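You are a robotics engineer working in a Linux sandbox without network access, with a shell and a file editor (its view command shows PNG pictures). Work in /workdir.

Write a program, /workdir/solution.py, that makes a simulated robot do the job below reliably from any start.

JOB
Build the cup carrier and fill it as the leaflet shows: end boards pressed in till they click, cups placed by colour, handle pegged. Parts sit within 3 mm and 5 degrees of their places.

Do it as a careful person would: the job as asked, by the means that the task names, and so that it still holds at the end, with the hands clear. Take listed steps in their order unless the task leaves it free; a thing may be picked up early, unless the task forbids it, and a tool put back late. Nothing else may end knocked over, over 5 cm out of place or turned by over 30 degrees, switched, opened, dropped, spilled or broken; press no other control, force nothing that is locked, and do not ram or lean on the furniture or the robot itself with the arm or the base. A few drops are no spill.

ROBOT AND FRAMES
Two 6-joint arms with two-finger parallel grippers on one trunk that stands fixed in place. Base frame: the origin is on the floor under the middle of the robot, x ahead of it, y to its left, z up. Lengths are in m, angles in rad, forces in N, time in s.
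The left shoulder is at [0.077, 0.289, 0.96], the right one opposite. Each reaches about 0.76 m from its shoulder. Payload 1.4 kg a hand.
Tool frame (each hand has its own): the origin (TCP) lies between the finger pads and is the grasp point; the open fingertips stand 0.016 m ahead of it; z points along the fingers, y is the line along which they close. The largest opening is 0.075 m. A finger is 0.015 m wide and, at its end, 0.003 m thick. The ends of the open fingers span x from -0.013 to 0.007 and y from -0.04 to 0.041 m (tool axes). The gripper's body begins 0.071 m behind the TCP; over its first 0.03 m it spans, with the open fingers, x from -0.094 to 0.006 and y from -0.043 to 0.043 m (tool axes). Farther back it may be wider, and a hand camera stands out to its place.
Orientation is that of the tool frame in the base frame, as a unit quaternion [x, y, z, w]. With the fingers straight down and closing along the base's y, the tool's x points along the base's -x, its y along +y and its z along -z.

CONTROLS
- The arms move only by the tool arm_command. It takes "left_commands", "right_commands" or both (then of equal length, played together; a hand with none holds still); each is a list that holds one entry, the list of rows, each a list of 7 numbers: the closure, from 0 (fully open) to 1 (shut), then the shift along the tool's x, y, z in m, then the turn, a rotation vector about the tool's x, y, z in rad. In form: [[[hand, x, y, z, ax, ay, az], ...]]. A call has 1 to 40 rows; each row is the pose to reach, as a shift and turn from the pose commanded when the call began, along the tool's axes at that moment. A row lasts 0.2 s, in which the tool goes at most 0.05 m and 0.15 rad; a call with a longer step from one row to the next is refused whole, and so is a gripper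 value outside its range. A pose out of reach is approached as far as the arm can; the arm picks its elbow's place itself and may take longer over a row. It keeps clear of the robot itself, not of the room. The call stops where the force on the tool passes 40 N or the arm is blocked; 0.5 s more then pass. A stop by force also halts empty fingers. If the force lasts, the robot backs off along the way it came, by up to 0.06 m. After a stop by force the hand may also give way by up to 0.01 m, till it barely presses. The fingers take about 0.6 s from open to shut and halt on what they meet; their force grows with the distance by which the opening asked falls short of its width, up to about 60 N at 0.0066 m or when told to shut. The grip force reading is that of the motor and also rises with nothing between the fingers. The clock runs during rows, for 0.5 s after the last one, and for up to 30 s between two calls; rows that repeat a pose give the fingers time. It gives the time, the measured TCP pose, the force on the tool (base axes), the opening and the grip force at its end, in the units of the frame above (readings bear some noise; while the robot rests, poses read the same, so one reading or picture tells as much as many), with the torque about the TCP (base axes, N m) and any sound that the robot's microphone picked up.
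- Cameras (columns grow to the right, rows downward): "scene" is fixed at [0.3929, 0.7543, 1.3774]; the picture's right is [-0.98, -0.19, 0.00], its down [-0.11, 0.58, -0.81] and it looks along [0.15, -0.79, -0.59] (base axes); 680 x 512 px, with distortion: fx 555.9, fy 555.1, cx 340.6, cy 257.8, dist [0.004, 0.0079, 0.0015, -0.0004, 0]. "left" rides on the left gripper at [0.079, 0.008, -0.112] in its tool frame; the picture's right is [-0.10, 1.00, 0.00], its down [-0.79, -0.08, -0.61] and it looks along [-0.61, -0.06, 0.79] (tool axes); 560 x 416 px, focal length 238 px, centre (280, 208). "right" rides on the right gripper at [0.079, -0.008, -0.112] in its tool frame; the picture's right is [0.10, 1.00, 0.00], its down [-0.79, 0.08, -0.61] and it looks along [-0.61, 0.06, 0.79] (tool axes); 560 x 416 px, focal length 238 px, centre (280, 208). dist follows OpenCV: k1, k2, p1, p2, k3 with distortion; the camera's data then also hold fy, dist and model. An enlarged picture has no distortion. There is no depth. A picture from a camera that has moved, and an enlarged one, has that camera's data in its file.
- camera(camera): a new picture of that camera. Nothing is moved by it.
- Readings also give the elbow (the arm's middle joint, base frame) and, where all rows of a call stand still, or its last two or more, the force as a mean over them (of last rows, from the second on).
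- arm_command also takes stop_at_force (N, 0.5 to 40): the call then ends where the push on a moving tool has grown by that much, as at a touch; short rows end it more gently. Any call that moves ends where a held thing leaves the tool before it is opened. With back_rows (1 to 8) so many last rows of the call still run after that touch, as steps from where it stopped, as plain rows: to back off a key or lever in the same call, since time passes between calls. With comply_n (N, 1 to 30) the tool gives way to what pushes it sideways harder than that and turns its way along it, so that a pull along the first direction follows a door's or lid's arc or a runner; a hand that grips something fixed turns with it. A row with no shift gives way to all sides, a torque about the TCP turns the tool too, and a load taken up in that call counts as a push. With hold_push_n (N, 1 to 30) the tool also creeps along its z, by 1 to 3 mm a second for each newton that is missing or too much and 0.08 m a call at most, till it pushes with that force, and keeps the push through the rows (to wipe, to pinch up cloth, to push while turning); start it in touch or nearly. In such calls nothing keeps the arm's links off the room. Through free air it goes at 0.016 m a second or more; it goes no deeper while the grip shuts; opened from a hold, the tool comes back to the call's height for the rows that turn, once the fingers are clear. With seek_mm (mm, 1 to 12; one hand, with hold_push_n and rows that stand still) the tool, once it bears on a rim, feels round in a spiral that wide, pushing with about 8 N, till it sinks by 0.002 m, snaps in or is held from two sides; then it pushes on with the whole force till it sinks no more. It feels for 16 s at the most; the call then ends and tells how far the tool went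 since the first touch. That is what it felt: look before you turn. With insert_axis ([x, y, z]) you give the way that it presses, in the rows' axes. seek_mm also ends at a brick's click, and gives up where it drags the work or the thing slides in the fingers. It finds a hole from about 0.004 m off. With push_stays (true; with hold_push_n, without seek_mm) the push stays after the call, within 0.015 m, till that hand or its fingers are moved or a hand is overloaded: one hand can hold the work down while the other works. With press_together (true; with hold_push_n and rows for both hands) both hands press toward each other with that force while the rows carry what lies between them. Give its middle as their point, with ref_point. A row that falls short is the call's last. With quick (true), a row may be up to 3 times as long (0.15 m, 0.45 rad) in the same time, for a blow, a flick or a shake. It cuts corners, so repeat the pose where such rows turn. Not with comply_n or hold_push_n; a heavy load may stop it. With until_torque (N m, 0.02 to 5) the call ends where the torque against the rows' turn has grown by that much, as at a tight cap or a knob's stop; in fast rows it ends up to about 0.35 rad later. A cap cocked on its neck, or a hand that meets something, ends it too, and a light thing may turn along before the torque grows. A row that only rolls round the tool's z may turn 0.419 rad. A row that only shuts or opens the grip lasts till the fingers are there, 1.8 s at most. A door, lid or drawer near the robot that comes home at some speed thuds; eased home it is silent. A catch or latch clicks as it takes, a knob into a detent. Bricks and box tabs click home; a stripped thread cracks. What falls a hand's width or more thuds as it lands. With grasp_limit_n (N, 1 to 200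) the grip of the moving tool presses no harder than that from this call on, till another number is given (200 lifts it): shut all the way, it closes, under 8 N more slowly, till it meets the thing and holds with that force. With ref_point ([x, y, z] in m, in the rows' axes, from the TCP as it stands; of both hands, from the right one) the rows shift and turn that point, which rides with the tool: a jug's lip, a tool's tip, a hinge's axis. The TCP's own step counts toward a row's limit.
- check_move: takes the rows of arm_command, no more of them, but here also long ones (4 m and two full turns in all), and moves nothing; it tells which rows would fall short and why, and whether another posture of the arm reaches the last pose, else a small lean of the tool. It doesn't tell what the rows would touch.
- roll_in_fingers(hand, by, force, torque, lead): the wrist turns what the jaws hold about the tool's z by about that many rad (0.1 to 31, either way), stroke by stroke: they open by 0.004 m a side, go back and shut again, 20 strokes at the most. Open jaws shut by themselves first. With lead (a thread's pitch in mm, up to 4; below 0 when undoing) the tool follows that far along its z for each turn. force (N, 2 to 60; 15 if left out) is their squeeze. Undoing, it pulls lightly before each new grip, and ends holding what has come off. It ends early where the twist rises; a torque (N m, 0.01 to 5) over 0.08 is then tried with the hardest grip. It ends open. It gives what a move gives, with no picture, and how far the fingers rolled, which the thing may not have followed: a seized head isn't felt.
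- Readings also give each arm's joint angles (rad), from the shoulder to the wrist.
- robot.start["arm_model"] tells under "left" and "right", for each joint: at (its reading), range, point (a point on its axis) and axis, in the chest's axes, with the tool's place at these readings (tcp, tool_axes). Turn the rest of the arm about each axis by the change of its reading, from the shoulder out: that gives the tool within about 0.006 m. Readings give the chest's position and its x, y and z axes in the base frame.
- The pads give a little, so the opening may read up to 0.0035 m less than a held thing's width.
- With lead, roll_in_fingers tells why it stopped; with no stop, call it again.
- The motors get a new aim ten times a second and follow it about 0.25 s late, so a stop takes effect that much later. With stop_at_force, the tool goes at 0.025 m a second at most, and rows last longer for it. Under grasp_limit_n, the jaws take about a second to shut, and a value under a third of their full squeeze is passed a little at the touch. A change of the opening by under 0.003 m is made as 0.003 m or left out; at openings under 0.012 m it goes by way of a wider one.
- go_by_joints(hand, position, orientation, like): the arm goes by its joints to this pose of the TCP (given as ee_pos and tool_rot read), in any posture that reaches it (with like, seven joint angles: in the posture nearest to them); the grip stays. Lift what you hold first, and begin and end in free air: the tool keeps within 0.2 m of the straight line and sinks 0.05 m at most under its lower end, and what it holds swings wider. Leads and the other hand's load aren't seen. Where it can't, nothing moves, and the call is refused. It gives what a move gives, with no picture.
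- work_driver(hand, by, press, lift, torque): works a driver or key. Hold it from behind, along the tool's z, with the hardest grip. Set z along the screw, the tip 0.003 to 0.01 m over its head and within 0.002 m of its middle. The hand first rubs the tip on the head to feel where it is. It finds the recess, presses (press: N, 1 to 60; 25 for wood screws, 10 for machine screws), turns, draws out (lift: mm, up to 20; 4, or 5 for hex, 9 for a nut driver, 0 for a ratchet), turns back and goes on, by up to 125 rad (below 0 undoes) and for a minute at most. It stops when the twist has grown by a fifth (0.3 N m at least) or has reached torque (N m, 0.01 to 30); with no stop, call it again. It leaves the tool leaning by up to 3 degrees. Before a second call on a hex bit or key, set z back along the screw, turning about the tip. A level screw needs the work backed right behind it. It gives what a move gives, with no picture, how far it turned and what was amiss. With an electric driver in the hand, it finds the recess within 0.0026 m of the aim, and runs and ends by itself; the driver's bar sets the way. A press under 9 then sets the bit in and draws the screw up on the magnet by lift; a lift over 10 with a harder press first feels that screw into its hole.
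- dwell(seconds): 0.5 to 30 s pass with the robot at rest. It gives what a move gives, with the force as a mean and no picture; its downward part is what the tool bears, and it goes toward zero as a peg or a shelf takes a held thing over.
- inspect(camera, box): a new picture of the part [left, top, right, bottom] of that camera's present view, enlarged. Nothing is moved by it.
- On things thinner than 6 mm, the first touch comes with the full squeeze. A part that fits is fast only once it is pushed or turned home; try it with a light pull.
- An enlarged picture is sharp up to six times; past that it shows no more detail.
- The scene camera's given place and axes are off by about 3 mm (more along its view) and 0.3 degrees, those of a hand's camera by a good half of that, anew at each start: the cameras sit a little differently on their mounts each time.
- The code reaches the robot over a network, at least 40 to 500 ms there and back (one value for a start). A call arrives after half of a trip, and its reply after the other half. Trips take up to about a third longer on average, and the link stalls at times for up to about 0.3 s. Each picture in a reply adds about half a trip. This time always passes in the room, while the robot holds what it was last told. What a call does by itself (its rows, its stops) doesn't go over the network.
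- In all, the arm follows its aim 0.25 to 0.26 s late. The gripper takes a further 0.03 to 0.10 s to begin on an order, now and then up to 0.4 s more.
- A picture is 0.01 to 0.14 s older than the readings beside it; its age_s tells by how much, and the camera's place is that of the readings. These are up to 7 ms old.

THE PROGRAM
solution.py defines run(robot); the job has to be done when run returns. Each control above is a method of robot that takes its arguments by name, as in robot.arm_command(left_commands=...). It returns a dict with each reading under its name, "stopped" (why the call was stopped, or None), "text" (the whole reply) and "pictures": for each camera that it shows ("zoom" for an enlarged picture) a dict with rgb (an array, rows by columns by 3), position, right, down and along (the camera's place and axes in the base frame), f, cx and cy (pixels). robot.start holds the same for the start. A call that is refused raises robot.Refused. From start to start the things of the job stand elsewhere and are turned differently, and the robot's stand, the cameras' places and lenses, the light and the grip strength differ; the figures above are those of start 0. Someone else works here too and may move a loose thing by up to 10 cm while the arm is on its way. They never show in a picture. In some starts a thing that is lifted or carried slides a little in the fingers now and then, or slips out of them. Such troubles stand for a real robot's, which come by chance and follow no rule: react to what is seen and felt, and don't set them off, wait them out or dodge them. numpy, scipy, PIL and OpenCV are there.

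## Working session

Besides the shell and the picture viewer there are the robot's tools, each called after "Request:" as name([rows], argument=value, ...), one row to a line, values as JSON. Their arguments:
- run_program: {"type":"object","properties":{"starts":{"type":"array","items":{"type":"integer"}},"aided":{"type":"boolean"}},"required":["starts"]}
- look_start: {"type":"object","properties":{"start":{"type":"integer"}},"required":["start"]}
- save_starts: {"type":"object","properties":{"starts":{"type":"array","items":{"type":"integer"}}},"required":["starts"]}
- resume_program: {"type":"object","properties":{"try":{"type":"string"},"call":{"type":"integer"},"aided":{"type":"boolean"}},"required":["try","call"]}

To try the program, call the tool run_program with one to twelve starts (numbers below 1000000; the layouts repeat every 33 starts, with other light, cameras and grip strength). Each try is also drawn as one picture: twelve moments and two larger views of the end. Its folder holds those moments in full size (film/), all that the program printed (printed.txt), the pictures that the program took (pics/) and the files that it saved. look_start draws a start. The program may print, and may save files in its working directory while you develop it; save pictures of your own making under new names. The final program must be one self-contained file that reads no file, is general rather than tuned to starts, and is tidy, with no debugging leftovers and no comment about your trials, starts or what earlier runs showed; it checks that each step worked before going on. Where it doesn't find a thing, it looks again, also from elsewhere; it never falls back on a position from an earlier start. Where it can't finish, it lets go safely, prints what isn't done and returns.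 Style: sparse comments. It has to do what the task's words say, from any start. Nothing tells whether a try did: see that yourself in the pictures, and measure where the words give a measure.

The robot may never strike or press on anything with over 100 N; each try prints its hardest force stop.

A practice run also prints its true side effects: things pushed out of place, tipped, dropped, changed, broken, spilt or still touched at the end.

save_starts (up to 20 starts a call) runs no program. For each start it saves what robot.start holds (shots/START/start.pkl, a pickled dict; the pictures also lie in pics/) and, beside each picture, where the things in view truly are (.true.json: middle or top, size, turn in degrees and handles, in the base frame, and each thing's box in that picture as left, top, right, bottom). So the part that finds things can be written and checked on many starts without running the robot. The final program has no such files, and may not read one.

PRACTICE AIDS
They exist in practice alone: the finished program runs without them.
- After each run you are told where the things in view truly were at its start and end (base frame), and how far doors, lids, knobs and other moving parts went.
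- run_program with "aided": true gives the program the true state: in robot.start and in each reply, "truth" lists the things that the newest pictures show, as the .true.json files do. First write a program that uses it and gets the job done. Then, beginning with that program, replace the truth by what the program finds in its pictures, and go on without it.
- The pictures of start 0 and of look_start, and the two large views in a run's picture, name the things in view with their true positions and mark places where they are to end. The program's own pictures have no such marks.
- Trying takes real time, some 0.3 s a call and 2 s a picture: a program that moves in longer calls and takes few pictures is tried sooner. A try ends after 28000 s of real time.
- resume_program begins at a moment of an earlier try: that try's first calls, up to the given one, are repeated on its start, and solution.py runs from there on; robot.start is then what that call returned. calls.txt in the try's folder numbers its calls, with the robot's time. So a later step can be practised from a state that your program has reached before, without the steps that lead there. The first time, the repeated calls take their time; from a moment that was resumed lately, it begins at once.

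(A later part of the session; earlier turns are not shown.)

```bash
cd /workdir/dev; cat src/l_handling.py
```

```text
# ---------------------------------------------------------------- taking, fitting and putting down

IN_HAND = np.array([3 * MM, 1 * MM, 3 * MM, 0.7 * DEG, 3 * DEG, 0.7 * DEG])
CUP_IN_HAND = np.array([2 * MM, 1 * MM, 2 * MM, 0.4 * DEG, 0.4 * DEG, 0.4 * DEG])
LOCKED = spread(0.3, 0.2, 0.2, 0.1)
LEANS = [turn(x=a * DEG) for a in (-5, 5)]
END_FOR_END = shift(x=0.025) @ turn(z=math.pi)


def relabel(part, T):
    """Gives a part another of the poses that it can't be told apart in."""
    spin, node = inv(part.world()) @ T, part if part.parent.seat is None else part.parent
    node.T = node.T @ spin
    if node.seat is not None:
        node.seat = node.seat @ spin


def stands_in(part, holder):
    X = apply(inv(holder.world()), part.dots())
    return part.world()[2, 2] > 0.99 and ((X > holder.shape.lo) & (X < holder.shape.hi - 5 * MM)).all(1).any()


class Handling(Cell):
    def approach(self, part, hand, grasp, pick):
        """Brings the open hand over a part and looks at it, and at what is round it, from there."""
        relabel(part, pick.part)
        self.make_room(hand, pick.joints[[0, -1]])
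        hand.open(grasp.wide)
        tips = apply(pick.part @ grasp.T, hull_at(grasp.wide))[:, 2].min()
        extra = max(corners(part)[:, 2].max() + 0.022 - tips - HOVER, 0)
        self.travel(hand, raised(hand, pick.joints[-1], extra))
        self.look([(hand, np.vstack([corners(part) + 0.06 * d for d in (EX, EY, -EX, -EY)]))], part)
        hand.slide(pose((0.75 * HOVER + extra) * way_up(hand.tool.T)) @ part.world() @ grasp.T)
        was = part.world()
        self.look([(hand, corners(part))], part, [END_FOR_END] if part.shape is PEG and abs(was[2, 2]) < 0.05 else ())
        if part.world()[:3, 2] @ was[:3, 2] < 0:
            raise Upset(f'the {part.name} lies the other way round')
        if hand.joints_for(part.world() @ grasp.T)[1] < -0.08:
            raise Upset(f'the {part.name} is farther off than it seemed')

    def grip(self, part, hand, grasp, T, back):
        """Eases the open hand onto a part that is at T, and shuts it."""
        opening = (1 - hand.closure) * OPEN
        for distance, leeway in [(0.02, 1.5)] * 2 + [(0, 0)] + [(0, 1.3)] * 2 * (not grasp.fitting):
            target = pose(distance * back) @ T @ grasp.T
            miss = target[:3, 3] - hand.tool.T[:3, 3]
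            if norm(np.cross(miss, back) if distance else miss) > leeway * MM:
                hand.slide(target, 0.25)
        spy('at', tw(inv(T @ grasp.T) @ hand.tool.T))  #DBG
        hand.shut(KINDS[part.shape].squeeze)
        spy('shut', hand.width, tw(inv(T @ grasp.T) @ hand.tool.T))  #DBG
        if abs(hand.width - grasp.width + MM) > 3.5 * MM:
            self.let_go(hand, opening, back)
            self.missed[part] += 1
            raise Upset(f'the {part.name} was missed', None if part.chain()[-1].name != 'foot' else part, 2)

    def let_go(self, hand, width, back=None):
        hand.load = None
        hand.relax()
        hand.open(width)
        hand.slide(pose(HOVER * (way_up(hand.tool.T) if back is None else back)) @ hand.tool.T, 0.25)

    def hold(self, part, hand, grasp):
        off = twist(inv(hand.tool.T) @ part.world() @ grasp.T) * IN_PLANE
        part.parent = seated(untwist(off), hand.tool, CUP_IN_HAND if KINDS[part.shape] is CUP else IN_HAND)
        part.T, part.share, hand.load, hand.grasp = inv(grasp.T), 1.0, part, grasp
        self.fallen.discard(part)

    def check_hold(self, hand):
        """Where a look has shown that the part slid in the fingers, the plan has to be made anew."""
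        part, slid = hand.load, untwist(twist(hand.load.parent.T) * IN_PLANE)
        if has_slid(slid, 8):
            self.hold(part, hand, Grasp(inv(slid @ part.T), hand.grasp.width / MM, 2, hand.grasp.fitting,
                                        spare=KINDS[part.shape].spare))
            raise Slid(f'the {part.name} slid in the fingers')

    def take(self, part, hand, grasp, pick):
        self.approach(part, hand, grasp, pick)
        self.grip(part, hand, grasp, part.world(), way_up(hand.tool.T))
        self.hold(part, hand, grasp)
        holders = [n for n in self.things if n.shape in (RACK, STAND) and stands_in(part, n)]
        if holders:
            self.draw_out(hand, holders[0])
        else:
            hand.slide(shift(z=HOVER) @ hand.tool.T, free=False)

    def draw_out(self, hand, holder):
        """A part that leans outward jams in its holder, so it is set upright, or else leaned the other way."""
        T, tool = hand.load.world(), hand.tool.T
        inward = unit((holder.middle() - T[:3, 3]) * [1, 1, 0])
        for lean in (0, 2, 4):
            tilt = np.cross(T[:3, 2], EZ + lean * DEG * inward) @ T[:3, :3]
            if norm(tilt) > DEG:
                hand.slide(T @ turn(*tilt) @ inv(T) @ tool, 0.2)
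            hand.slide(shift(z=HOVER) @ hand.tool.T, free=False)
            if not self.came_along(hand, holder):
                return
            hand.slide(tool, 0.2)
        raise Upset(f'the {hand.load.name} is stuck in the {holder.name}', hand.load)

    def came_along(self, hand, holder):
        """Whether the holder, with what stands in it, shows better lifted than where it stood."""
        views, family = [hand.view(corners(holder), self.other(hand).body)], self.family(holder)
        foot, was, shares = holder.parent, holder.parent.T, [0, 0]
        for height, stages in ((0, COARSE), (0, WIDE), (HOVER - 0.015, WIDE), (HOVER, WIDE)):
            foot.T = shift(z=height) @ was
            fit = Fit(views, family, self.things, {foot: spread(4, 8, 5, 2) if height else LOOSE}, stages)
            lifted = int(foot.T[2, 3] > was[2, 3] + 0.015)
            shares[lifted] = max(shares[lifted], fit.support(family)[0])
        foot.T = was
        spy('along', holder.name, np.round(shares, 2))  #DBG
        spy_views(views, [holder], self.things)  #DBG
        return shares[0] < min(0.7, shares[1] - 0.08)

    def lower(self, hand, option):
        """Brings what the hand holds down onto the bare table."""
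        part = hand.load
        self.make_room(hand, option.joints[[0, -1]])
        self.travel(hand, option.joints[-1])
        self.look([(hand, np.vstack([corners(part), corners(part, option.part)]))], part)
        self.check_hold(hand)
        for height in (0.015, 0.002):
            hand.slide(shift(z=height) @ option.part @ inv(part.world()) @ hand.tool.T, 0.2, free=height > 0.01)
        hand.press(-3.5 * EZ)

    def set_down(self, hand, option):
        part = hand.load
        self.lower(hand, option)
        heading = math.atan2(*part.world()[1::-1, 2]) if part.shape is PEG else yaw_of(option.part)
        part.parent = Node('foot', T=flat(*part.world()[:2, 3], heading), play=LOOSE)
        part.T = RESTS[part.shape][0][0]
        self.let_go(hand, hand.grasp.wide)
        self.look([(hand, corners(part))], part)

    def hand_over(self, giver, joints, grasp, spin, start):
        """Holds a part out in the air, where the other hand, coming from the joint angles `start`, takes it."""
        part, taker = giver.load, self.other(giver)
        self.park(taker)
        self.travel(giver, joints)
        taker.open(grasp.wide)
        if not self.try_travel(taker, start):
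            raise Upset(f'the {taker.name} hand has no clear way')
        for distance in (0.035, None):
            self.look([(hand, corners(part)) for hand in self.hands], part)
            if distance:
                taker.slide(part.world() @ spin @ grasp.T @ shift(z=-distance), 0.25)
        self.grip(part, taker, grasp, part.world() @ spin, -taker.tool.T[:3, 2])
        part.T = part.T @ spin
        self.hold(part, taker, grasp)
        self.let_go(giver, giver.grasp.wide, -giver.tool.T[:3, 2])
        self.park(giver)

    def drag(self, handle, hand, grasp, pick, stations):
        """Slides the carrier over the table through the stations, by one of its own parts."""
        foot = handle.chain()[-1]
        start = foot.T
        self.make_room(hand, hand.joints_for(stations @ inv(start) @ pick.part @ grasp.T)[0])
        self.approach(handle, hand, grasp, pick)
        self.grip(handle, hand, grasp, handle.world() @ upright(handle.parent), EZ)
        hold = inv(foot.T) @ hand.tool.T
        tools = stations @ inv(start) @ foot.T @ hold
        try:
            hand.drive(hand.joints_for(tools)[0], 0.25, -3 * EZ, free=False)
            lag = levelled(tools[-1] @ inv(hold)) @ inv(levelled(hand.tool.T @ inv(hold)))
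            spy('dragged', tw(inv(tools[-1]) @ hand.tool.T), hand.force)  #DBG
            hand.slide(between(tools[-1], lag @ tools[-1], 0.8), 0.2, -3 * EZ, free=False)
            spy('dragged', tw(inv(tools[-1]) @ hand.tool.T), hand.force)  #DBG
            hand.relax()
        finally:
            foot.T = levelled(hand.tool.T @ inv(hold))
            self.let_go(hand, grasp.narrow)
        self.look([(hand, corners(self.family(handle)[0]))], handle, LEANS[:2 * (handle.shape is LONG)])

    def sweep(self, part, hand, joints, T):
        """Draws the shut fingers through the joints, so that they bring a part to about T."""
        self.make_room(hand, joints)
        hand.open(0)
        self.travel(hand, joints[0])
        tools, was = np.array([hand.pose_at(q) for q in joints[1:]]), part.world()
        self.look([(hand, corners(part))], part)
        tools = pose(apply(part.world() @ inv(was), tools[0, :3, 3]) - tools[0, :3, 3]) @ tools
        for height in (0.022, 0):
            hand.slide(shift(z=height) @ tools[0], 0.25)
        hand.drive(np.clip(hand.joints_for(tools[1:])[0], Q_LOW, Q_HIGH), 0.25, free=False)
        part.parent.T, self.missed[part] = T @ inv(part.T), 0
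        hand.open(OPEN)
        self.find_again(part)


def misfit(part, goal=None):
    """How far each corner of a part, or each end of a round one's axis, is from its place, in that place's axes."""
    X = part.shape.corners * ([0, 0, 1] if len(KINDS[part.shape].turns) > 2 else 1)
    goal = part.parent.parent.world() @ part.parent.seat if goal is None else goal
    return apply(inv(goal) @ part.world(), X) - X


def upright(seat):
    """What would turn a seated part back to how it should stand, leaving it where it is."""
    return pose(r=(inv(seat.T) @ seat.seat)[:3, :3])


class Fitting:
    """Puts a part into its seat, or sets it right there, while the other hand looks on."""
    plunge, inside = 5 * MM, 4 * MM

    def __init__(self, cell, part, hand, grasp, seat):
        self.cell, self.part, self.hand, self.grasp, self.seat = cell, part, hand, grasp, seat
        self.kind, self.watched, self.lead = KINDS[part.shape], False, np.zeros(3)

    def goal(self, depth=0.0):
        return self.seat.parent.world() @ self.seat.seat @ pose(-self.kind.way * depth)

    def inward(self):
        return self.goal()[:3, :3] @ self.kind.way

    def aim(self, depth, lead=0):
        hold = inv(self.part.world()) @ self.hand.tool.T if self.hand.load else self.grasp.T
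        return self.goal(depth) @ pose(self.bias(depth) + lead) @ hold

    def bias(self, depth):
        """By how much the part is to be beside its line at this depth."""
        return np.zeros(3)

    def depth(self):
        return -(misfit(self.part, self.goal()) @ self.kind.way).mean()

    def stray(self, end=1):
        """By how much the corners of the leading end (1) or of the other one (-1) are off their lines."""
        shape, way = self.part.shape, self.kind.way
        off = misfit(self.part, self.goal())[end * (shape.corners - shape.centre) @ way > 0]
        return (off - self.bias(self.depth())) * (1 - abs(way))

    def aside(self):
        return norm(self.stray(), axis=1).max()

    def learn(self, miss):
        """A soft arm strays the same way each time, so the next move leads it the other way."""
        self.lead = np.clip(self.lead - miss, -5 * MM, 5 * MM)

    def sits(self):
        return self.clicked() and norm(misfit(self.part), axis=1).max() < self.kind.leeway

    def clicked(self):
        return True

    def watch(self, depth):
        dots, hand = self.part.shape.dots, self.hand
        leading = dots[np.argsort(-dots @ self.kind.way)[:len(dots) // 4:len(dots) // 200 + 1]]
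        joints = hand.joints_for(np.array([self.aim(depth + 0.01), self.aim(depth / 2), self.aim(0)]))[0]
        self.watched = self.cell.watch(self.cell.other(hand), apply(self.goal(depth), leading), [*joints, hand.q])

    def look(self, guesses=()):
        focus = np.vstack([corners(self.part), corners(self.part, self.goal())])
        hands = [self.hand, self.cell.other(self.hand)][:1 + self.watched]
        self.cell.look([(hand, focus) for hand in hands], self.part, guesses)
        self.note('seen', tw(self.part.parent.T if self.hand.load else np.eye(4)))  #DBG

    def note(self, word, *more):  #DBG
        spy('    ', word, tw(inv(self.goal()) @ self.part.world()), self.hand.force, *more)  #DBG

    def close_in(self, depth, aside, along, goes):
        """Small moves scatter, so they are repeated till the readings are near enough (mm)."""
        for _ in range(goes):
            if self.aside() < aside * MM and abs(self.depth() - depth) < along * MM:
                break
            self.hand.slide(self.aim(depth), 0.15)
            self.note('again')  #DBG

    def line_up(self, depth):
        if self.aside() > 0.035:
            raise Upset(f'the {self.part.name} has strayed from its seat')
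        self.hand.slide(self.aim(depth), 0.2)
        self.look()
        self.close_in(depth, 1.4, 3, 2)

    def enter(self, mouth, goes):
        """One go at an opening: line up, move in softly, and jiggle where the part stands on the rim."""
        if goes in (2, 5):
            self.part.share = 1.0
        self.line_up(mouth + 5 * MM)
        self.hand.slide(self.aim(mouth - self.plunge, self.lead), 0.15, free=False)
        self.note('in')  #DBG
        if self.depth() > mouth - self.inside:
            self.hand.shake(2.5 * self.inward(), min(1 + 0.1 * goes, 1.4))
            self.note('shaken')  #DBG
        if self.depth() > mouth - 2.5 * MM:
            self.learn(0.6 * self.stray().mean(0))

    def next_mouth(self, inside=None):
        """The opening that the part has yet to enter, or 0."""
        return max([0, *self.kind.mouths[self.kind.mouths < self.depth() + (inside or self.inside)]])

    def bring_home(self, goes):
        hand, push = self.hand, self.kind.push
        hand.slide(self.aim(0), 0.15, free=False)
        self.note('down')  #DBG
        if self.depth() > 3 * MM:
            hand.shake(3 * self.inward())
        hand.press(min(push * (1 + 0.6 * goes), push + 3 * goes + 9 * (push < 30)) * self.inward())
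        self.note('pressed')  #DBG
        hand.press(np.zeros(3))
        self.look()
        return abs(self.depth()) < 2 * MM and self.clicked()

    def insert(self):
        """Works the part through its openings; tells whether it is past the last of them."""
        goes, last = 0, None
        for _ in range(24):
            mouth = self.next_mouth()
            goes, last = goes + 1 if mouth == last else 0, mouth
            if goes > (7 if mouth else 3):
                break
            if not goes:
                self.lead = np.zeros(3)
            try:
                if mouth:
                    self.enter(mouth, goes)
                elif self.bring_home(goes):
                    break
            except Stopped:
                pass
        return not mouth

    def release(self):
        off = twist(inv(self.goal()) @ self.part.world())
        play = 1.5 * self.kind.play + np.r_[abs(self.kind.way), 0, 0, 0]
        self.seat.T = self.seat.seat @ untwist(np.clip(off, -play, play))
        self.part.parent, self.part.T = self.seat, np.eye(4)
        self.cell.let_go(self.hand, self.grasp.narrow, -self.inward())
        self.look(LEANS[:2 * (self.part.shape is LONG)])
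        spy('SITS', self.part.name, norm(misfit(self.part), axis=1).max())  #DBG

    def grip_again(self):
        T = self.part.world() @ upright(self.seat)
        self.cell.grip(self.part, self.hand, self.grasp, T, -self.inward())
        self.cell.hold(self.part, self.hand, self.grasp)
        self.look()

    def work(self):
        hand, sag = self.hand, self.hand.sag
        self.watch(self.kind.mouths[0] if hand.load else 0)
        self.look()
        if hand.load:
            self.cell.check_hold(hand)
        for goes in range(4):
            if not hand.load:
                if self.sits():
                    break
                self.grip_again()
            if not self.insert():
                raise Upset(f'the {self.part.name} does not go in')
            hand.sag = (sag + hand.sag) / 2
            self.release()
        return goes > 0

    def run(self):
        """Tells whether the part was touched. After a trouble it stays if it is well in, and is else drawn out."""
        hand, hover = self.hand, self.kind.mouths[0] + 0.02
        joints = hand.joints_for(self.aim(hover))[0]
        self.cell.travel(hand, raised(hand, joints, 0.025) if hand.load and self.kind.way[2] else joints)
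        hand.heard = ''
        try:
            return self.work()
        except Upset as upset:
            if hand.load and upset.lost is not hand.load:
                if self.depth() < self.kind.mouths[-1] - 6 * MM and self.aside() < 5 * MM:
                    self.release()
                elif self.depth() < hover - 8 * MM:
                    hand.slide(pose((self.depth() - hover) * self.inward()) @ hand.tool.T, 0.2, free=False)
            raise


class CrossFitting(Fitting):
    def slats(self):
        return [n for n in self.cell.family(self.seat) if n.shape is LONG]

    def bias(self, depth):
        """The long slats may lean, so their tops are met half way."""
        offsets = [wrap(apply(inv(self.goal()) @ n.world(), [0, 0, 0.029])[0], PITCH * MM) for n in self.slats()]
        return EX * (min(offsets) + max(offsets)) / 2 * (depth > 0.012)

    def release(self):
        for slat in self.slats():
            slat.parent.play = np.minimum(slat.parent.play, self.kind.play)
        super().release()


class EndFitting(Fitting):
    def clicked(self):
        if 'snap' in self.hand.heard:
            self.cell.clicked.add(self.part)
            for slat in (n for n in self.cell.family(self.seat) if n.shape in (LONG, CROSS)):
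                slat.parent.play = LOCKED
        return self.part in self.cell.clicked


class CupFitting(Fitting):
    plunge = 10 * MM

    def bias(self, depth):
        """It comes down clear of the end board."""
        return self.seat.seat[0, :3] * -0.11 * self.seat.seat[0, 3] * (depth > 0.055)

    def bring_home(self, goes):
        if self.depth() > 6 * MM:
            self.line_up(4 * MM)
        self.close_in(0.3 * MM, 0.8, 1.2, 8)
        self.look()
        return self.aside() < (1.1 + 0.2 * goes) * MM and self.depth() < 2 * MM


class BarFitting(Fitting):
    plunge, inside, offset = 14 * MM, 9 * MM, np.zeros(3)

    def bias(self, depth):
        """A tip that meets the first board slides down it, so it comes rather high, and from either side in turn."""
        return self.offset * (depth > self.kind.mouths[0] - 3 * MM)

    def enter(self, mouth, goes):
        if not goes:
            self.watch(mouth)
        if goes % 4 and self.depth() < mouth - 3 * MM and self.aside() < 3.5 * MM:
            self.hand.slide(self.aim(mouth - self.plunge), 0.15, free=False)
            self.hand.shake((2.5 + goes % 4) * self.inward(), 1.2)
            self.note('on')  #DBG
        else:
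            side, rise = ((0, 0.7), (1.5, 2), (-1.5, 2), (0, 3))[goes % 4]
            self.offset = np.array([0, side * np.sign(self.lead[1]), rise]) * MM
            super().enter(mouth, goes)
        self.look()

    def bring_home(self, goes):
        self.hand.slide(self.aim(0), 0.15)
        if self.depth() > 3 * MM:
            self.hand.shake(3 * self.inward())
        self.close_in(0, 3, 0.7, 6)
        self.look()
        return abs(self.depth()) < MM


def slanting(grasp):
    return grasp.T[2, 2] > -0.85


class PegFitting(Fitting):
    """A peg is a push fit and would turn in slanting fingers, so these only start it, if others can take over."""

    def __init__(self, cell, part, hand, grasp, seat):
        super().__init__(cell, part, hand, grasp, seat)
        grasps = [g for _, g in reach(cell.spaces(part), PEG, [self.goal()], True)]
        self.enough = 0.0185 if slanting(grasp) and not all(map(slanting, grasps)) else 0.7 * MM

    def bias(self, depth):
        """On its way in it takes the bar to the middle."""
        return self.seat.seat[0, :3] * -misfit(self.seat.parent)[:, 0].mean() * (depth < 0.012)

    def sits(self):
        return self.depth() < self.enough + 0.8 * MM and norm(self.bias(self.enough)) < KINDS[BAR].leeway

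    def enter(self, mouth, goes):
        super().enter(mouth, goes)
        self.look()

    def next_mouth(self):
        """It sticks as soon as its tip is in."""
        return super().next_mouth(0.5 * MM if self.aside() < 1.8 * MM else None)

    def bring_home(self, goes):
        """It goes in bit by bit, under a push that grows only while it stands still."""
        hand, push = self.hand, 4
        hand.shut(200)
        for k in range(40):
            before = self.depth()
            if before < self.enough - goes * 0.3 * MM or push > (30 if before < 0.019 else 18):
                break
            hand.slide(self.aim(max(before - 3 * MM, 0), self.lead), 0.15, push * self.inward(), free=False)
            self.note('step', push, self.lead * 1e3)  #DBG
            self.learn(0.4 * self.stray(-1).mean(0))
            push += 2 * (before - self.depth() < 1.2 * MM)
            if k % 4 == 3:
                self.look()
        if self.enough < MM:
            hand.press(min(push + 4 + 3 * goes, 33) * self.inward())
        hand.press(np.zeros(3))
        self.look()
        if self.depth() < 1.5 * MM:
            self.centre_bar()
        return self.depth() < self.enough + 0.6 * MM

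    def centre_bar(self):
        bar, hand = self.seat.parent, self.hand
        along = bar.world()[:3, 0]
        for least in (1.4 * MM, 0.9 * MM, 0.9 * MM):
            off = (self.part.world() - self.goal())[:3, 3] @ along + misfit(bar)[:, 0].mean()
            if abs(off) < least:
                break
            hand.slide(pose(-off * along) @ hand.tool.T, 0.15)
            self.note('centred', off)  #DBG


def fit_in(cell, part, hand, grasp, seat):
    fittings = {CROSS: CrossFitting, END: EndFitting, BAR: BarFitting, PEG: PegFitting,
                **dict.fromkeys(CUPS.values(), CupFitting)}
    return fittings.get(part.shape, Fitting)(cell, part, hand, grasp, seat).run()
```

```bash
cd /workdir/dev; grep -n "hunt(" src/*; grep -n "def touch_up" -A32 src/m_job.py; du -sh ../runs/* | sort -h | tail -20; df -h /workdir
```

```text
src/h_stock.py:27:def hunt(views, node, known, area):
src/h_stock.py:72:            self.enter(hunt(views, node, self.things, self.table), node)
src/k_cell.py:226:        return hunt(views, node, known, area) if node.shape in RESTS else 0.0
288:    def touch_up(self):
289-        self.review()
290-        while self.mend([n for n in self.off if self.off[n] > KINDS[n.shape].leeway + 0.2 * MM]):
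291-            self.review()
292-
293-    def count(self, trouble):
294-        """How often a trouble has come since the last part went in."""
295-        key = trouble, sum(map(len, self.left()))
296-        self.troubles[key] += 1
297-        if self.troubles[key] > 6:
298-            raise Failed(f'{trouble}, time and again')
299-        return self.troubles[key]
300-
301-    def renew_hold(self, hand, anyhow=True):
302-        """Gets another grasp on a held part, by way of the table or of the other hand."""
303-        part = hand.load
304-        goes = self.count(f'the {part.name} is held amiss')
305-        *_, option = self.plan_relay(part, self.picks(part), self.puts(part))
306-        if option:
307-            self.set_down(hand, option)
308-        elif goes != 4 and (plan := self.plan_handover(hand)):
309-            self.hand_over(hand, *plan)
310-        elif anyhow:
311-            self.put_aside(hand)
312-            raise Upset(f'the {part.name} had to be put aside', part)
313-
314-    def any_hold(self, part):
315-        """The best (cost, hand, grasp, pick) by which a part can be taken at all."""
316-        kind = KINDS[part.shape]
317-        for grasps, without in ((kind.grasps, [part]), (kind.close_grasps, [part]), (kind.odd_grasps, [])):
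318-            if picks := reach(self.spaces(*without), part.shape, [part.world()], grasps=grasps):
319-                return min(((key[1].cost + pick.cost, *key, pick) for key, pick in picks.items()), key=first)
320-        return np.inf, None, None, None
43M	../runs/041_start129
45M	../runs/042_start129
67M	../runs/039_start120
91M	../runs/034_start87
101M	../runs/035_start96
116M	../runs/035_start97
137M	../runs/035_start90
297M	../runs/043_start131
301M	../runs/043_start125
304M	../runs/043_start126
306M	../runs/043_start130
308M	../runs/043_start122
320M	../runs/040_start129
324M	../runs/043_start123
324M	../runs/043_start124
332M	../runs/043_start128
335M	../runs/043_start134
368M	../runs/043_start133
405M	../runs/043_start127
410M	../runs/043_start132
Filesystem      Size  Used Avail Use% Mounted on
/dev/vda        252G  7.6G   74G  10% /
```

```bash
cd /workdir/dev; sed -n 225,292p src/m_job.py; sed -n 1,75p src/j_grasps.py; sed -n 195,284p src/k_cell.py; grep -n "132" ../runs/043_start132/calls.txt | head -3
```

```text
        for space, T, angle in itertools.product(spaces, alike(BAR, [bar.world()]), (15, 28, 42)):
            hand = space.hand
            shoulder = apply(inv(T), hand.limbs[0].T[:3, 3])
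            side = -np.sign(shoulder[1])
            swings = [T @ shift(x=0.05) @ turn(z=side * a * DEG) @ shift(x=-0.05) for a in np.linspace(0, angle, 5)]
            if floor.room(np.array(swings[1:]), outline).min() < 0.006:
                continue
            after = min([12] + [o.cost + key[1].cost for key, o in reach(spaces, BAR, swings[-1:]).items()])
            after += 25 * norm(apply(swings[-1], [-0.1, 0, 0]) - hand.limbs[0].T[:3, 3])
            for tool, cost in hooks(math.atan2(-shoulder[1], -0.1 - shoulder[0]) / DEG, side):
                tools = [pose((S @ tool)[:3, 3], (T @ tool)[:3, :3]) for S in swings]
                away = shift(*(side * 0.012 * swings[-1][:3, 1])) @ tools[-1]
                stroke = np.array([shift(z=HOVER) @ tools[0], *tools, away, shift(z=HOVER) @ away])
                joints, strain = awkwardness(hand, stroke)
                if cost + strain + after < best[0] and min(space.gap(q, hull, 0) for q in joints) > 0.008:
                    best = cost + strain + after, (hand, joints, swings[-1])
        spy('rake', round(best[0], 1), best[1] and (tw(bar.world()), tw(best[1][2]), best[1][0].name, best[1][1][1]))  #DBG
        return best[1]

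    def shift_carrier(self, plan):
        self.drags += 1
        self.drag(*plan)
        if any(map(self.fitted, self.cups)):
            self.touch_up()

    def put(self, hand, option, seat):
        self.make_room(hand, option.joints)
        fit_in(self, hand.load, hand, hand.grasp, seat)
        self.drags = 0

    def set_right(self, part):
        """Goes back to a part that seems not to be home in its seat; tells whether it had to be touched."""
        seat = part.parent
        goal = seat.parent.world() @ seat.seat
        options = reach(self.spaces(part), part.shape, [goal], True)
        if not options:
            return False
        unfit = 20 * (part.shape is PEG)
        hand, grasp = min(options, key=lambda k: k[1].cost + options[k].cost + unfit * slanting(k[1]))
        relabel(part, part.world() @ inv(goal) @ options[hand, grasp].part)
        self.make_room(hand, options[hand, grasp].joints)
        hand.open(grasp.narrow)
        return fit_in(self, part, hand, grasp, seat)

    def review(self):
        """Looks at the whole carrier with both hands, and notes how far each part is off its place."""
        carrier = self.family(self.base)
        tops = np.vstack([apply(n.world(), n.shape.dots[n.shape.facing[:, 2] > 0.9][::15])
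                          for n in carrier if n.shape.hue != 'wood'])
        hands = [hand for hand in self.hands if self.watch(hand, tops, [self.other(hand).q])] or self.hands
        self.look([(hand, np.vstack([corners(n) for n in carrier])) for hand in hands], self.base)
        self.off = {n: norm(misfit(n), axis=1).max() for n in carrier[1:]}
        spy('review', [(n.name, round(d / MM, 1)) for n, d in self.off.items()])  #DBG

    def mend(self, parts):
        """Sets right the first of the parts that a closer look finds off its place; tells whether there was one."""
        for part in parts:
            part = self.pegs[0] if part is self.bar and self.fitted(self.pegs[0]) else part
            self.mends[part] += 1
            if self.mends[part] <= 4 and self.set_right(part):
                return True
        return False

    def touch_up(self):
        self.review()
        while self.mend([n for n in self.off if self.off[n] > KINDS[n.shape].leeway + 0.2 * MM]):
            self.review()

# ---------------------------------------------------------------- how each part is taken and put in

class Grasp:
    """The tool's pose on a part, its width there, and the openings for taking it and for leaving it in its seat."""

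    def __init__(self, T, width, cost, fitting=True, *, spare):
        self.T, self.width, self.cost, self.fitting = T, width * MM, cost, fitting
        self.wide, self.narrow = (width + np.array(spare)) * MM


class Kind:
    """How a part is handled; lengths are in mm.

    `pinches` (x, z, closing axis, width) are where it may be taken from any side, `turns` is its symmetry,
    `mouths` are the distances from home at which it meets an opening, `push` is the force that seats it,
    `play` how loosely it then sits and `leeway` how far off any of its corners may end."""

    def __init__(self, grasps, pinches, spare, squeeze, turns, mouths, push, play, leeway, way=-EZ):
        self.grasps = [Grasp(*grasp, spare=spare) for grasp in grasps]
        self.spare, self.squeeze = spare, squeeze
        self.turns = np.array([turn(z=2 * math.pi * k / turns) for k in range(turns)])
        self.mouths, self.push, self.way = np.array(mouths) * MM, push, way
        self.play, self.leeway = np.r_[np.array(play[:3]) * MM, np.array(play[3:]) * DEG], leeway * MM
        self.close_grasps = [Grasp(*grasp, spare=[spare[1]] * 2) for grasp in grasps]
        self.odd_grasps = [grasp for pinch in pinches for grasp in all_round(*pinch)]


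def all_round(x, z, axis, width):
    site = shift(x * MM, 0, z * MM) @ {'x': turn(z=math.pi / 2), 'y': np.eye(4), 'z': turn(x=math.pi / 2)}[axis]
    return [Grasp(site @ turn(y=angle * DEG) @ turn(z=roll) @ shift(z=(depth - 16) * MM), width,
                  6 / (1 + depth / 2) + abs(x) / 50, False, spare=(13, 13))
            for angle in range(0, 360, 18) for roll in (0, math.pi) for depth in (0, 2.2, 5, 9)]


def by_the_tips(x, low, lean, heading=0):
    """A grasp whose lower fingertip corner is at the height `low`, with the tips' middle at x along its heading."""
    T = hanging(0, 0, 0, 0, lean)
    tips = apply(T, [[6.5 * MM, 0, 16 * MM], [-5 * MM, 0, 16 * MM]])
    return turn(z=heading * DEG) @ shift(x * MM - tips[:, 0].mean(), 0, low * MM - tips[:, 2].min()) @ T


HOVER = 0.045
CUP = Kind([(by_the_tips(-3 + lean / 5, low, lean), 48.6, abs(lean - 12) / 20 + (low - 49) / 7)
            for low, leans in ((49, (0, 12, 25)), (56, (-12, 0, 12, 23, 34, 44))) for lean in leans]
           + [(by_the_tips(-3 + lean / 5, 50, lean), 48.6, lean / 20, False) for lean in (53, 62)],
           [(0, 22, 'y', 46), (0, 52, 'y', 48)], (18, 6), 25, 24, [42], 0, (2.5, 2.5, 0.5, 0.3, 0.3, 0), 1.7)
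KINDS = {
    LONG: Kind([(by_the_tips(x, low, lean), 6, abs(x) / 30 + abs(lean - 5) / 25 + (low - 21) / 5)
                for x, low in ((0, 21), (-62, 26), (0, 28), (58, 26)) for lean in (-15, 0, 10, 20, 32, 42)],
               [(x, z, 'y', 6) for x in (0, 62) for z in (14, 36)] + [(95, 14, 'y', 6)]
               + [(x, 25, 'z', 50) for x in (0, 48, 77)],
               (18, 14), 200, 2, [8], 5, (0.8, 0.5, 0.7, 3, 0.4, 0.3), 2.8),
    CROSS: Kind([(by_the_tips(x - 6 + lean / 3 + (28 - low) / 2, low, lean), 8, 1 + abs(lean - 5) / 25 + (low - 21) / 4)
                 for x in (-31, 31) for low, leans in ((21, (-5, 5, 18)), (27, (-15, -5, 5, 18, 30, 42)))
                 for lean in leans]
                + [(by_the_tips(x, 22, lean), 8, 2, False) for x, lean in ((55, -10), (58, 0), (64, 15), (-55, 45))],
                [(31, 14, 'y', 8), (31, 28, 'y', 8), (62, 31, 'y', 8), (0, 31, 'y', 8)]
                + [(x, 21, 'z', 42) for x in (16, 48, 70)],
                (10, 10), 200, 2, [42, 21], 8, (0.8, 0.6, 0.8, 1.5, 0.5, 0.5), 2.5),
    END: Kind([(by_the_tips(-4 + lean / 3, low, lean), 8, abs(lean - 5) / 20 + 0.3 * (low < 90))
               for low in (72, 96) for lean in (-15, -7, 0, 8, 16, 26)]
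              + [(by_the_tips(-3 + lean / 4, 103, lean, 90), 37, 1.5 + abs(lean - 15) / 20)
                 for lean in (-10, 0, 10, 20, 30, 40)],
              [(31, 16, 'y', 8), (60, 40, 'y', 8), (25, 62, 'y', 8), (0, 100, 'y', 8), (0, 112, 'x', 37)],
              (13, 13), 200, 2, [42, 21, 8], 32, (0.5, 0.5, 0.7, 0.6, 0.3, 0.3), 3),
    BAR: Kind([(by_the_tips(-109 + lean / 30, -5.5, lean), 14, abs(lean - 35) / 15) for lean in (35, 42)]
              + [(by_the_tips(108, -5.5, lean, 180), 14, abs(lean) / 15) for lean in (-20, -10, 0, 10)]
              + [(by_the_tips(x, -5.5, lean), 14, abs(x) / 50 + lean / 30, False)
                 for x in (-100, -50, 0) for lean in (0, 15, 30, 42)],
              [(x, 0, axis, width) for x in (0, 50, 92) for axis, width in (('y', 14), ('z', 16))],
              (22, 12), 200, 2, [219, 180, 33], 0, (4, 0.6, 0.7, 1.5, 0.3, 0.3), 2, EX),
    PEG: Kind([(hanging(0, 0, 19 * MM, 0, lean) @ shift(x=0.5 * MM, z=-11.5 * MM), 13.6, abs(lean) / 60)
               for lean in (-120, -105, -90, -72, -58, -48, -20, 0, 20, 40, 48, 58, 68, 78, 90, 105, 120)]
              + [(hanging(0, 0, 6 * MM, 0, lean) @ shift(z=-11.5 * MM), 13.6, 2, False) for lean in (90, -90, 120)]
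              + [(hanging(0, 0, 0.5 * MM, -side * slant, 90) @ turn(z=side * math.pi / 2) @ shift(-2 * MM, 0, -12 * MM),
                hand.tool.T = tools[k]
                choices.append((cost[k] + 4 - 4 * hand.lens.sees(points, self.things + ghosts[:7], 6 * MM).mean(), k))
        hand.refresh()
        for _, k in sorted(choices)[:8]:
            spy('watch', round(_, 1), k, sight[k])  #DBG
            if k == len(tools) - 1 or self.try_travel(hand, joints[k]):
                return True
        if not self.try_park(hand):
            raise Upset(f'the {hand.name} hand has no clear way back')
        return False

    def outlooks(self, spot):
        """The free hands: one where it is, then each at the stances that face the spot best."""
        hands = [hand for hand in self.hands if not hand.load]
        yield min(hands, key=lambda h: norm(h.tool.T[:3, 3] - spot))
        stances = [(hand, stance(hand, numbers)) for hand in hands for numbers in SURVEY]
        for hand, T in sorted(stances, key=lambda s: norm(apply(inv(s[1] @ s[0].eye.T), spot) * [1, 1, 0.5])):
            goal = backward(hand.side, T)[0]
            self.make_room(hand, [goal])
            if self.try_travel(hand, goal):
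                hand.slack = np.eye(4)
                hand.refresh()
                yield hand

    def seek(self, views, node, family, known, area):
        """Looks for a thing as it should stand on the table."""
        foot, parts = node.chain()[-1], [n for n in family if n.shape is not RACK]
        foot.play = LOOSE
        if len(family) > 1 or node.shape is BASE:
            level = 0.04 if len(parts) > 2 else 0.014
            return search(views, foot, parts, known, area, level, 2 * math.pi, seen=node in self.things)
        return hunt(views, node, known, area) if node.shape in RESTS else 0.0

    def check_others(self, views, lost):
        """What seems lost may have dragged something along, or be hidden by something else that was moved."""
        for node in sorted(self.things, key=lambda n: norm(n.middle() - lost.middle())):
            family, foot = self.family(node), node.parent
            if node is family[0] and node.shape in RESTS and lost not in family and node not in self.fallen:
                known, was = [n for n in self.things if n not in (*family, lost)], {node: node.T, foot: foot.T}
                near = self.table.near(node.middle(), 0.14)
                in_sight = max(view.sees(node.dots()[::9], known).mean() for view in views) > 0.6
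                suspect = in_sight and norm(node.middle() - lost.middle()) < 0.3
                worth = weigh(views, foot, family, known, LOOSE) if suspect else 1
                if worth > SEEN or self.seek(views, node, family, known, near) < max(0.55, worth + 0.15):
                    settle(was)
                else: spy('MOVED', node.name, tw(was[foot]), tw(foot.T))  #DBG

    def has_left(self, views, part):
        """Whether a part is missing from its seat, while what it sat in stands where it was."""
        host, others = self.family(part)[0], [n for n in self.things if n is not part]
        return (sum(view.shows(part, others)[0] for view in views) > 500
                and weigh(views, host.parent, [host], [n for n in others if n is not host], LOOSE) > SEEN
                and weigh(views, part.parent, [part], others, part.parent.play) < 0.25)

    def find_again(self, node):
        """Looks for a thing, with all that rests on it; a part that seems to have fallen has to be found so twice."""
        foot, was_seen = node.chain()[-1], node in self.things
        family = [n for n in self.stock if n.chain()[-1] is foot]
        known, was = [n for n in self.things if n not in family], {node: node.T, foot: foot.T}
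        spot, views, guess, combed = node.middle(), [], None, 0
        near = self.table.near(spot, 0.19) if was_seen else self.table
        may_fall = was_seen and family == [node] and node.shape in KINDS
        was_seated = was_seen and node is not family[0]
        for count, hand in enumerate(self.outlooks(spot), 1):
            foci = [None] + ([] if guess is None or not hand.lens.sees(guess, []).any() else [guess])
            views += [hand.view(focus, self.other(hand).body).freeze() for focus in foci]
            if was_seen and 1 < count < 6:
                self.check_others(views[1:], node)
            if was_seated and count > 1 and self.has_left(views, node):
                set_free(node)
                return self.find_again(node)
            worth = self.seek(views, node, family, known, near if count < 6 else self.table)
            if may_fall and node.shape.hue == 'wood' and (Relief(known).under(node.dots()) < -8 * MM).mean() > 0.15:
                worth = 0
            spy('again', node.name, count, round(worth, 2), node.middle())  #DBG
            found = count > was_seated and worth > max(SEEN, 0.65 - 0.04 * count + 0.12 * may_fall, combed)
            if not found and may_fall and count > 2 and count % 2:
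                settle(was)
                combed = comb(views, node, known, self.table)
                spy('combed', round(combed, 2), tw(node.world()))  #DBG
                found = (combed > max(0.55, worth - 0.05) and guess is not None
                         and norm(node.middle() - guess.mean(0)) < 0.008)
                guess = corners(node)
                self.fallen |= {node} if found else set()
            spy_views(views, family, known)  #DBG
            if found:
                self.things += [n for n in family if n not in self.things]
                return None
            settle(was)
        raise Failed(f'the {node.name} was not found')
132:132 296.7 s arm_command
658:658 1323.6 s arm_command
659:659 1323.8 s inspect
```

```bash
cd /workdir/dev; sed -n 100,200p src/j_grasps.py; sed -n 1,100p src/c_vision.py
```

```text
    turns = KINDS[shape].turns
    if shape is PEG and poses[0][2, 2] < 0.7:
        level = [T @ turn(z=math.atan2(T[2, 1], T[2, 0])) for T in poses]
        return np.array([T @ turn(z=(half + roll) * DEG) for T in level for half in (0, 180) for roll in (0, -12, 12)])
    return np.array([T @ R for T in poses for R in turns])


def way_up(tool):
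    """The steepest way up along which the fingers come off what is between them."""
    return unit(EZ - tool[..., 2:3, 1] * tool[..., :3, 1] - 0.01 * tool[..., :3, 2] * abs(tool[..., 2:3, 1]))


def strokes(shape, poses, grasp, fitting):
    """The tool's poses on its way to each of the part's poses, from home backward."""
    kind = KINDS[shape]
    length = kind.mouths[0] + 0.02 if fitting else HOVER
    backs = length * (-poses[:, :3, :3] @ kind.way if fitting else way_up(poses @ grasp.T))
    tools = np.repeat((poses @ grasp.T)[:, None], int(length / 0.04) + 2, 1)
    tools[..., :3, 3] += np.linspace(0, 1, tools.shape[1])[:, None] * backs[:, None]
    return tools


def awkwardness(hand, tools):
    joints, margin = hand.joints_for(tools)
    margin, wrist = margin.min(-1), abs(joints[..., 4:] - [math.pi / 2, 0]).max(-2)
    return joints, np.where(margin > 0.06, 10 * np.maximum(0.3 - margin, 0) + wrist @ [0.8, 0.3], np.inf)


def tightness(gap):
    return np.inf if gap < TIGHT else 0.025 / gap - 0.025 / FAR_OFF


def lowness(height):
    return np.inf if height < -MM else 0.6 * max(0, 2 - height / MM)


def reach(spaces, shape, poses, fitting=False, only=None, grasps=None):
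    """For each (hand, grasp) that can get at a part in one of these poses, the best way of doing so."""
    poses, grasps, found = alike(shape, poses), grasps or KINDS[shape].grasps, {}
    for space, grasp in [(s, g) for s in spaces for g in dict.fromkeys(grasps + [s.hand.grasp] * bool(s.hand.load))]:
        if fitting > grasp.fitting or (only is not None and (space.hand, grasp) not in only):
            continue
        hull, shut = hull_at(grasp.narrow if fitting else grasp.wide), hull_at(grasp.width)
        choices = [Option(*o) for o in zip(poses, *awkwardness(space.hand, strokes(shape, poses, grasp, fitting)))]
        while (best := min(choices, key=lambda o: o.cost)).cost < np.inf and best.gap is None:
            best.cost += lowness(apply(best.part @ grasp.T, hull)[:, 2].min() - TABLE)
            best.gap = FAR_OFF
            for q, X in [(q, hull) for q in best.joints] + [(best.joints[0], shut)] * (grasp.fitting > fitting):
                if best.cost < np.inf and best.gap > TIGHT:
                    best.gap = min(best.gap, space.gap(q, X, TABLE - 0.02))
            best.cost += tightness(best.gap)
        if best.cost < np.inf:
            found[space.hand, grasp] = best
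    return found


def pair(picks, puts):
    """The best (cost, hand, grasp, pick, put) with one grasp for both."""
    plans = [(pick.cost + grasp.cost + puts[hand, grasp].cost, hand, grasp, pick, puts[hand, grasp])
             for (hand, grasp), pick in picks.items() if (hand, grasp) in puts]
    return min(plans, key=first, default=(np.inf, None, None, None, None))


def outlook(places, shape, T, partners, around=None):
    """For each of many places on the table, the least cost of getting at a part that is at T in its frame.

    `partners` gives the (hand, grasp) in question and what each costs elsewhere; `around` holds what is in the way."""
    fitting, best, fixed = around is not None, np.full(len(places), np.inf), {}
    for (hand, grasp), extra in partners.items():
        tools = strokes(shape, alike(shape, [T]), grasp, fitting)
        if grasp not in fixed:
            hulls = [apply(tool, hull_at(grasp.narrow if fitting else grasp.wide)) for tool in tools[:, 0]]
            fixed[grasp] = np.array([tightness(nearest(around, X)) if fitting else lowness(X[:, 2].min())
                                     for X in hulls])
        clear = fixed[grasp] < np.inf
        if clear.any():
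            costs = awkwardness(hand, places[:, None, None] @ tools[clear][:, [0, -1]])[1] + fixed[grasp][clear]
            best = np.minimum(best, costs.min(1) + grasp.cost + extra)
    return best


class Floor:
    """How much room the things and the table's edges leave at each spot of the table."""

    def __init__(self, things, table):
        self.table = table
        self.tree = tree_of(np.unique(np.round(np.vstack([n.dots() for n in things])[:, :2] / CELL), axis=0) * CELL)

    def room(self, places, outline):
        X = apply_each(places, outline)[..., :2]
        edges = self.table.depth(X).min(1) + 0.008
        return np.minimum(self.tree.query(X, distance_upper_bound=0.08)[0].min(1), edges).clip(max=0.08)

    def places(self, ends, gap, yaws, outline, least):
        spots = itertools.product(*(np.arange(lo, hi, gap) for lo, hi in np.transpose(ends)), yaws)
        places = np.array([flat(*spot) for spot in spots])
        return places[self.room(places, outline) > least]


def sparse(X, gap):
    return X[np.unique(np.round(X[:, :2] / gap), axis=0, return_index=True)[1]]
# ---------------------------------------------------------------- fitting the shapes to pictures

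PIXEL_MIDDLE = 0.5
# The stages of a fit, in pixels: how far it looks for an edge, its blur, and its first and last tolerance.
COARSE = [(14, 2.0, 6, 3), (7, 1.2, 3, 1.5), (4, 0.7, 1.5, 0.7), (3, 0.7, 0.8, 0.6)]
FINE, WIDE = COARSE[1:], [(26, 3.2, 11, 5)] + COARSE


class Node:
    """A frame that rides on its parent; it may carry a shape, and `play` is how far it may be from where it was."""

    def __init__(self, name, shape=None, T=None, parent=None, play=None):
        self.name, self.shape, self.parent, self.play = name, shape, parent, play
        self.T = np.eye(4) if T is None else T
        self.seat, self.share = None, 1.0

    def world(self):
        return self.T if self.parent is None else self.parent.world() @ self.T

    def chain(self):
        return [self] + ([] if self.parent is None else self.parent.chain())

    def dots(self):
        return apply(self.world(), self.shape.dots)

    def middle(self):
        return apply(self.world(), self.shape.centre)


def corners(node, T=None):
    return apply(node.world() if T is None else T, node.shape.corners)


def settle(poses):
    for node, T in poses.items():
        node.T = T


def camera_pose(picture):
    u, _, vt = np.linalg.svd(np.c_[picture['right'], picture['down'], picture['along']])
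    return pose(picture['position'], u @ vt)


def sample(image, uv):
    flat_uv = np.asarray(uv, np.float32).reshape(-1, 2)
    n = len(flat_uv)
    grid = np.zeros((n // 1024 + 1, 1024, 2), np.float32)
    grid.reshape(-1, 2)[:n] = flat_uv
    out = cv2.remap(image, grid, None, cv2.INTER_LINEAR, borderMode=cv2.BORDER_REPLICATE)
    return out.reshape(-1, *image.shape[2:])[:n].reshape(np.shape(uv)[:-1] + image.shape[2:])


def hue_score(tone, hue):
    """How well tones (log colours, less that of the cloth) agree with a hue."""
    a, b, light = tone[..., 0] - tone[..., 1], tone[..., 1] - tone[..., 2], tone.mean(-1)
    if hue == 'wood':
        return ramp(a + b, 0.35, 0.58) * ramp(b - 0.35 * a, -0.05, 0.05) * ramp(a, 0, 0.1)
    if hue == 'red':
        return ramp(a - 2 * b, 0.1, 0.35) * ramp(a, 0.2, 0.4)
    if hue == 'green':
        return ramp(b - a, 0.15, 0.3) * ramp(a, 0.1, 0)
    if hue == 'blue':
        return np.maximum(ramp(-a - b, 0.15, 0.35), ramp(-b, 0.02, 0.14) * ramp(light, -0.4, -0.8))
    if hue == 'white':
        return ramp(np.hypot(a - 0.17, b - 0.2), 0.2, 0.12) * ramp(light, -0.7, -0.4)
    if hue == 'dark':
        return ramp(light, -0.1, -0.4)
    return ramp(np.hypot(a, b), 0.14, 0.07)


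class View:
    """A hand's picture, taken from the frame `eye` past the nodes in `body`."""

    def __init__(self, picture, eye, body=(), cloth=None):
        self.eye, self.body = eye, list(body)
        self.f = float(picture['f'])
        self.c = np.array([picture['cx'], picture['cy']], float) - PIXEL_MIDDLE
        self.rgb = np.ascontiguousarray(picture['rgb'])
        self.size = np.array(self.rgb.shape[1::-1])
        self.cloth = self.commonest_tone() if cloth is None else cloth
        self.tones, self.zoom = {}, 1.0

    def commonest_tone(self):
        spots = np.mgrid[0.3:0.7:0.005, -0.45:0.45:0.005, TABLE:TABLE + 1].reshape(3, -1).T
        tone = np.log(sample(cv2.blur(self.rgb, (5, 5)), self.project(spots[self.sees(spots, [])])) + 14.0)
        chroma = np.diff(tone)
        near = norm(chroma[::20, None] - chroma, axis=2) < 0.04
        return np.median(tone[near[near.sum(1).argmax()]], 0).astype(np.float32)

    def tone(self, blur):
        if blur not in self.tones:
            self.tones[blur] = np.log(cv2.GaussianBlur(self.rgb.astype(np.float32), (0, 0), blur) + 14) - self.cloth
        return self.tones[blur]

    def freeze(self):
        """Cuts the view loose from its hand, which may then move on."""
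        self.eye = Node('eye', T=self.eye.world())
        self.body = [Node(n.name, n.shape, inv(self.eye.T) @ n.world(), self.eye) for n in self.body]
        return self
```

```bash
cd /workdir/dev; grep -n "def fitted" -B3 -A6 src/*.py; grep -n "leeway" src/*.py; sed -n 1,40p src/k_cell.py; sed -n 100,135p src/c_vision.py; cat unused.py | head -20
```

```text
src/m_job.py-62-    def host(self, shape):
src/m_job.py-63-        return self.bar if shape is PEG else self.base
src/m_job.py-64-
src/m_job.py:65:    def fitted(self, part):
src/m_job.py-66-        return part.chain()[-1] is self.base.parent
src/m_job.py-67-
src/m_job.py-68-    def vacant(self, shape):
src/m_job.py-69-        taken = [n.world()[:3, 3] for n in self.family(self.base) if n.shape is shape]
src/m_job.py-70-        host = self.host(shape)
src/m_job.py-71-        frame = host.world() if self.fitted(host) else self.base.world() @ PLACES[BAR][0]
src/j_grasps.py:16:    `play` how loosely it then sits and `leeway` how far off any of its corners may end."""
src/j_grasps.py:18:    def __init__(self, grasps, pinches, spare, squeeze, turns, mouths, push, play, leeway, way=-EZ):
src/j_grasps.py:23:        self.play, self.leeway = np.r_[np.array(play[:3]) * MM, np.array(play[3:]) * DEG], leeway * MM
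src/l_handling.py:44:        for distance, leeway in [(0.02, 1.5)] * 2 + [(0, 0)] + [(0, 1.3)] * 2 * (not grasp.fitting):
src/l_handling.py:47:            if norm(np.cross(miss, back) if distance else miss) > leeway * MM:
src/l_handling.py:241:        return self.clicked() and norm(misfit(self.part), axis=1).max() < self.kind.leeway
src/l_handling.py:458:        return self.depth() < self.enough + 0.8 * MM and norm(self.bias(self.enough)) < KINDS[BAR].leeway
src/m_job.py:290:        while self.mend([n for n in self.off if self.off[n] > KINDS[n.shape].leeway + 0.2 * MM]):
# ---------------------------------------------------------------- the two hands among the things

DROOP = 0.035
IN_PLANE = np.array([1, 0, 1, 0, 1, 0])
SLIPPING = np.array([6 * MM, 1 * MM, 6 * MM, 0.7 * DEG, 6 * DEG, 0.7 * DEG])


def has_slid(T, least):
    """Whether a pose differs from none by more than so many mm or degrees."""
    return max(norm(twist(T)[:3]) / MM, norm(twist(T)[3:]) / DEG) > least


def slips(hand):
    """Ways in which a part may have slid in the fingers: out of them, round, or downward."""
    down = -hand.tool.T[2, :3] * [1, 0, 1]
    return ([shift(z=(10 + z) * MM) @ turn(y=angle * DEG) @ shift(z=-10 * MM)
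             for angle in (0, -7, 7, -18, 18, -35, 35) for z in (0, 13)]
            + [pose(down * far * MM) @ turn(y=angle * DEG) for far in (13, 24, 35, 46) for angle in (0, -8, 8)])


def pinched(part):
    """Whether some of a held part is between the finger pads."""
    x, _, z = apply(part.parent.T @ part.T, part.shape.dots).T
    return ((z < 17 * MM) & (x > -0.025) & (x < 8 * MM)).any()


class Cell:
    """Moves the hands about and keeps what is known of the things up to date."""

    def __init__(self, robot):
        self.hands = [Hand(robot, 'left', 1), Hand(robot, 'right', -1)]
        self.things, self.stock, self.table = [], [], ANYWHERE
        self.clicked, self.fallen, self.missed = set(), set(), Counter()

    def other(self, hand):
        return self.hands[hand is self.hands[0]]

    def family(self, node):
        """The things that share a foot with this one, and so move with it."""
        return [n for n in self.things if n.chain()[-1] is node.chain()[-1]]

    def cover(self, nodes):
        """The pixels that the nodes or the robot take up."""
        mask = np.zeros(self.rgb.shape[:2], np.uint8)
        for node in [*nodes, *self.body]:
            P = apply(inv(self.eye.world()) @ node.world(), node.shape.quads)
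            for quad in np.round(self.pixels(P[P[..., 2].min(1) > 0.01])).astype(np.int32):
                cv2.fillConvexPoly(mask, quad, 1)
        return cv2.dilate(mask, np.ones((5, 5), np.uint8))

    def pixels(self, P):
        return self.f * P[..., :2] / np.maximum(P[..., 2:], 1e-3) + self.c

    def project(self, X):
        return self.pixels(apply(inv(self.eye.world()), X))

    def inside(self, uv, margin=2):
        return ((uv >= margin) & (uv <= self.size - 1 - margin)).all(-1)

    def rays(self, uv):
        uv = np.asarray(uv, float)
        return np.concatenate([(uv - self.c) / self.f, np.ones(uv.shape[:-1] + (1,))], -1)

    def on_level(self, uv, z):
        T = self.eye.world()
        d = self.rays(uv) @ T[:3, :3].T
        return T[:3, 3] + d * ((z - T[2, 3]) / d[..., 2:])

    def sees(self, X, hiders, slack=0.4 * MM):
        from_world = inv(self.eye.world())
        P = apply(from_world, X)
        seen = (P[:, 2] > 0.02) & self.inside(self.pixels(P))
        reach = 1 - slack / norm(P, axis=1)
        for node in [*self.body, *hiders]:
            pick = np.flatnonzero(seen)
            if not len(pick):
import ast,re,collections,subprocess
subprocess.run(['python','build.py','final'])
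s=open('/workdir/solution.py').read();t=ast.parse(s)
words=collections.Counter(re.findall(r'[A-Za-z_]\w*',s))
for n in ast.walk(t):
    if isinstance(n,(ast.FunctionDef,ast.ClassDef)) and words[n.name]<2 and not n.name.startswith('__'): print('unused def',n.name)
    if isinstance(n,ast.FunctionDef):
        st={m.id for m in ast.walk(n) if isinstance(m,ast.Name) and isinstance(m.ctx,ast.Store)}|{a.arg for a in n.args.args}
        ld={m.id for m in ast.walk(n) if isinstance(m,ast.Name) and isinstance(m.ctx,ast.Load)}
        u=st-ld-{'_','self'}
        if u: print(n.name,n.lineno,u)
for n in t.body:
    if isinstance(n,ast.Assign):
        for m in ast.walk(n):
            if isinstance(m,ast.Name) and isinstance(m.ctx,ast.Store) and words[m.id]<2: print('unused const',m.id)
sa={m.attr for m in ast.walk(t) if isinstance(m,ast.Attribute) and isinstance(m.ctx,ast.Store)}
la={m.attr for m in ast.walk(t) if isinstance(m,ast.Attribute) and isinstance(m.ctx,ast.Load)}
print('attrs',sa-la)
import builtins
defined=set(dir(builtins))|{m.id for m in ast.walk(t) if isinstance(m,ast.Name) and isinstance(m.ctx,ast.Store)}|{m.arg for m in ast.walk(t) if isinstance(m,ast.arg)}|{m.name for m in ast.walk(t) if isinstance(m,(ast.FunctionDef,ast.ClassDef,ast.ExceptHandler))}|{(a.asname or a.name) for m in ast.walk(t) if isinstance(m,(ast.Import,ast.ImportFrom)) for a in m.names}
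```

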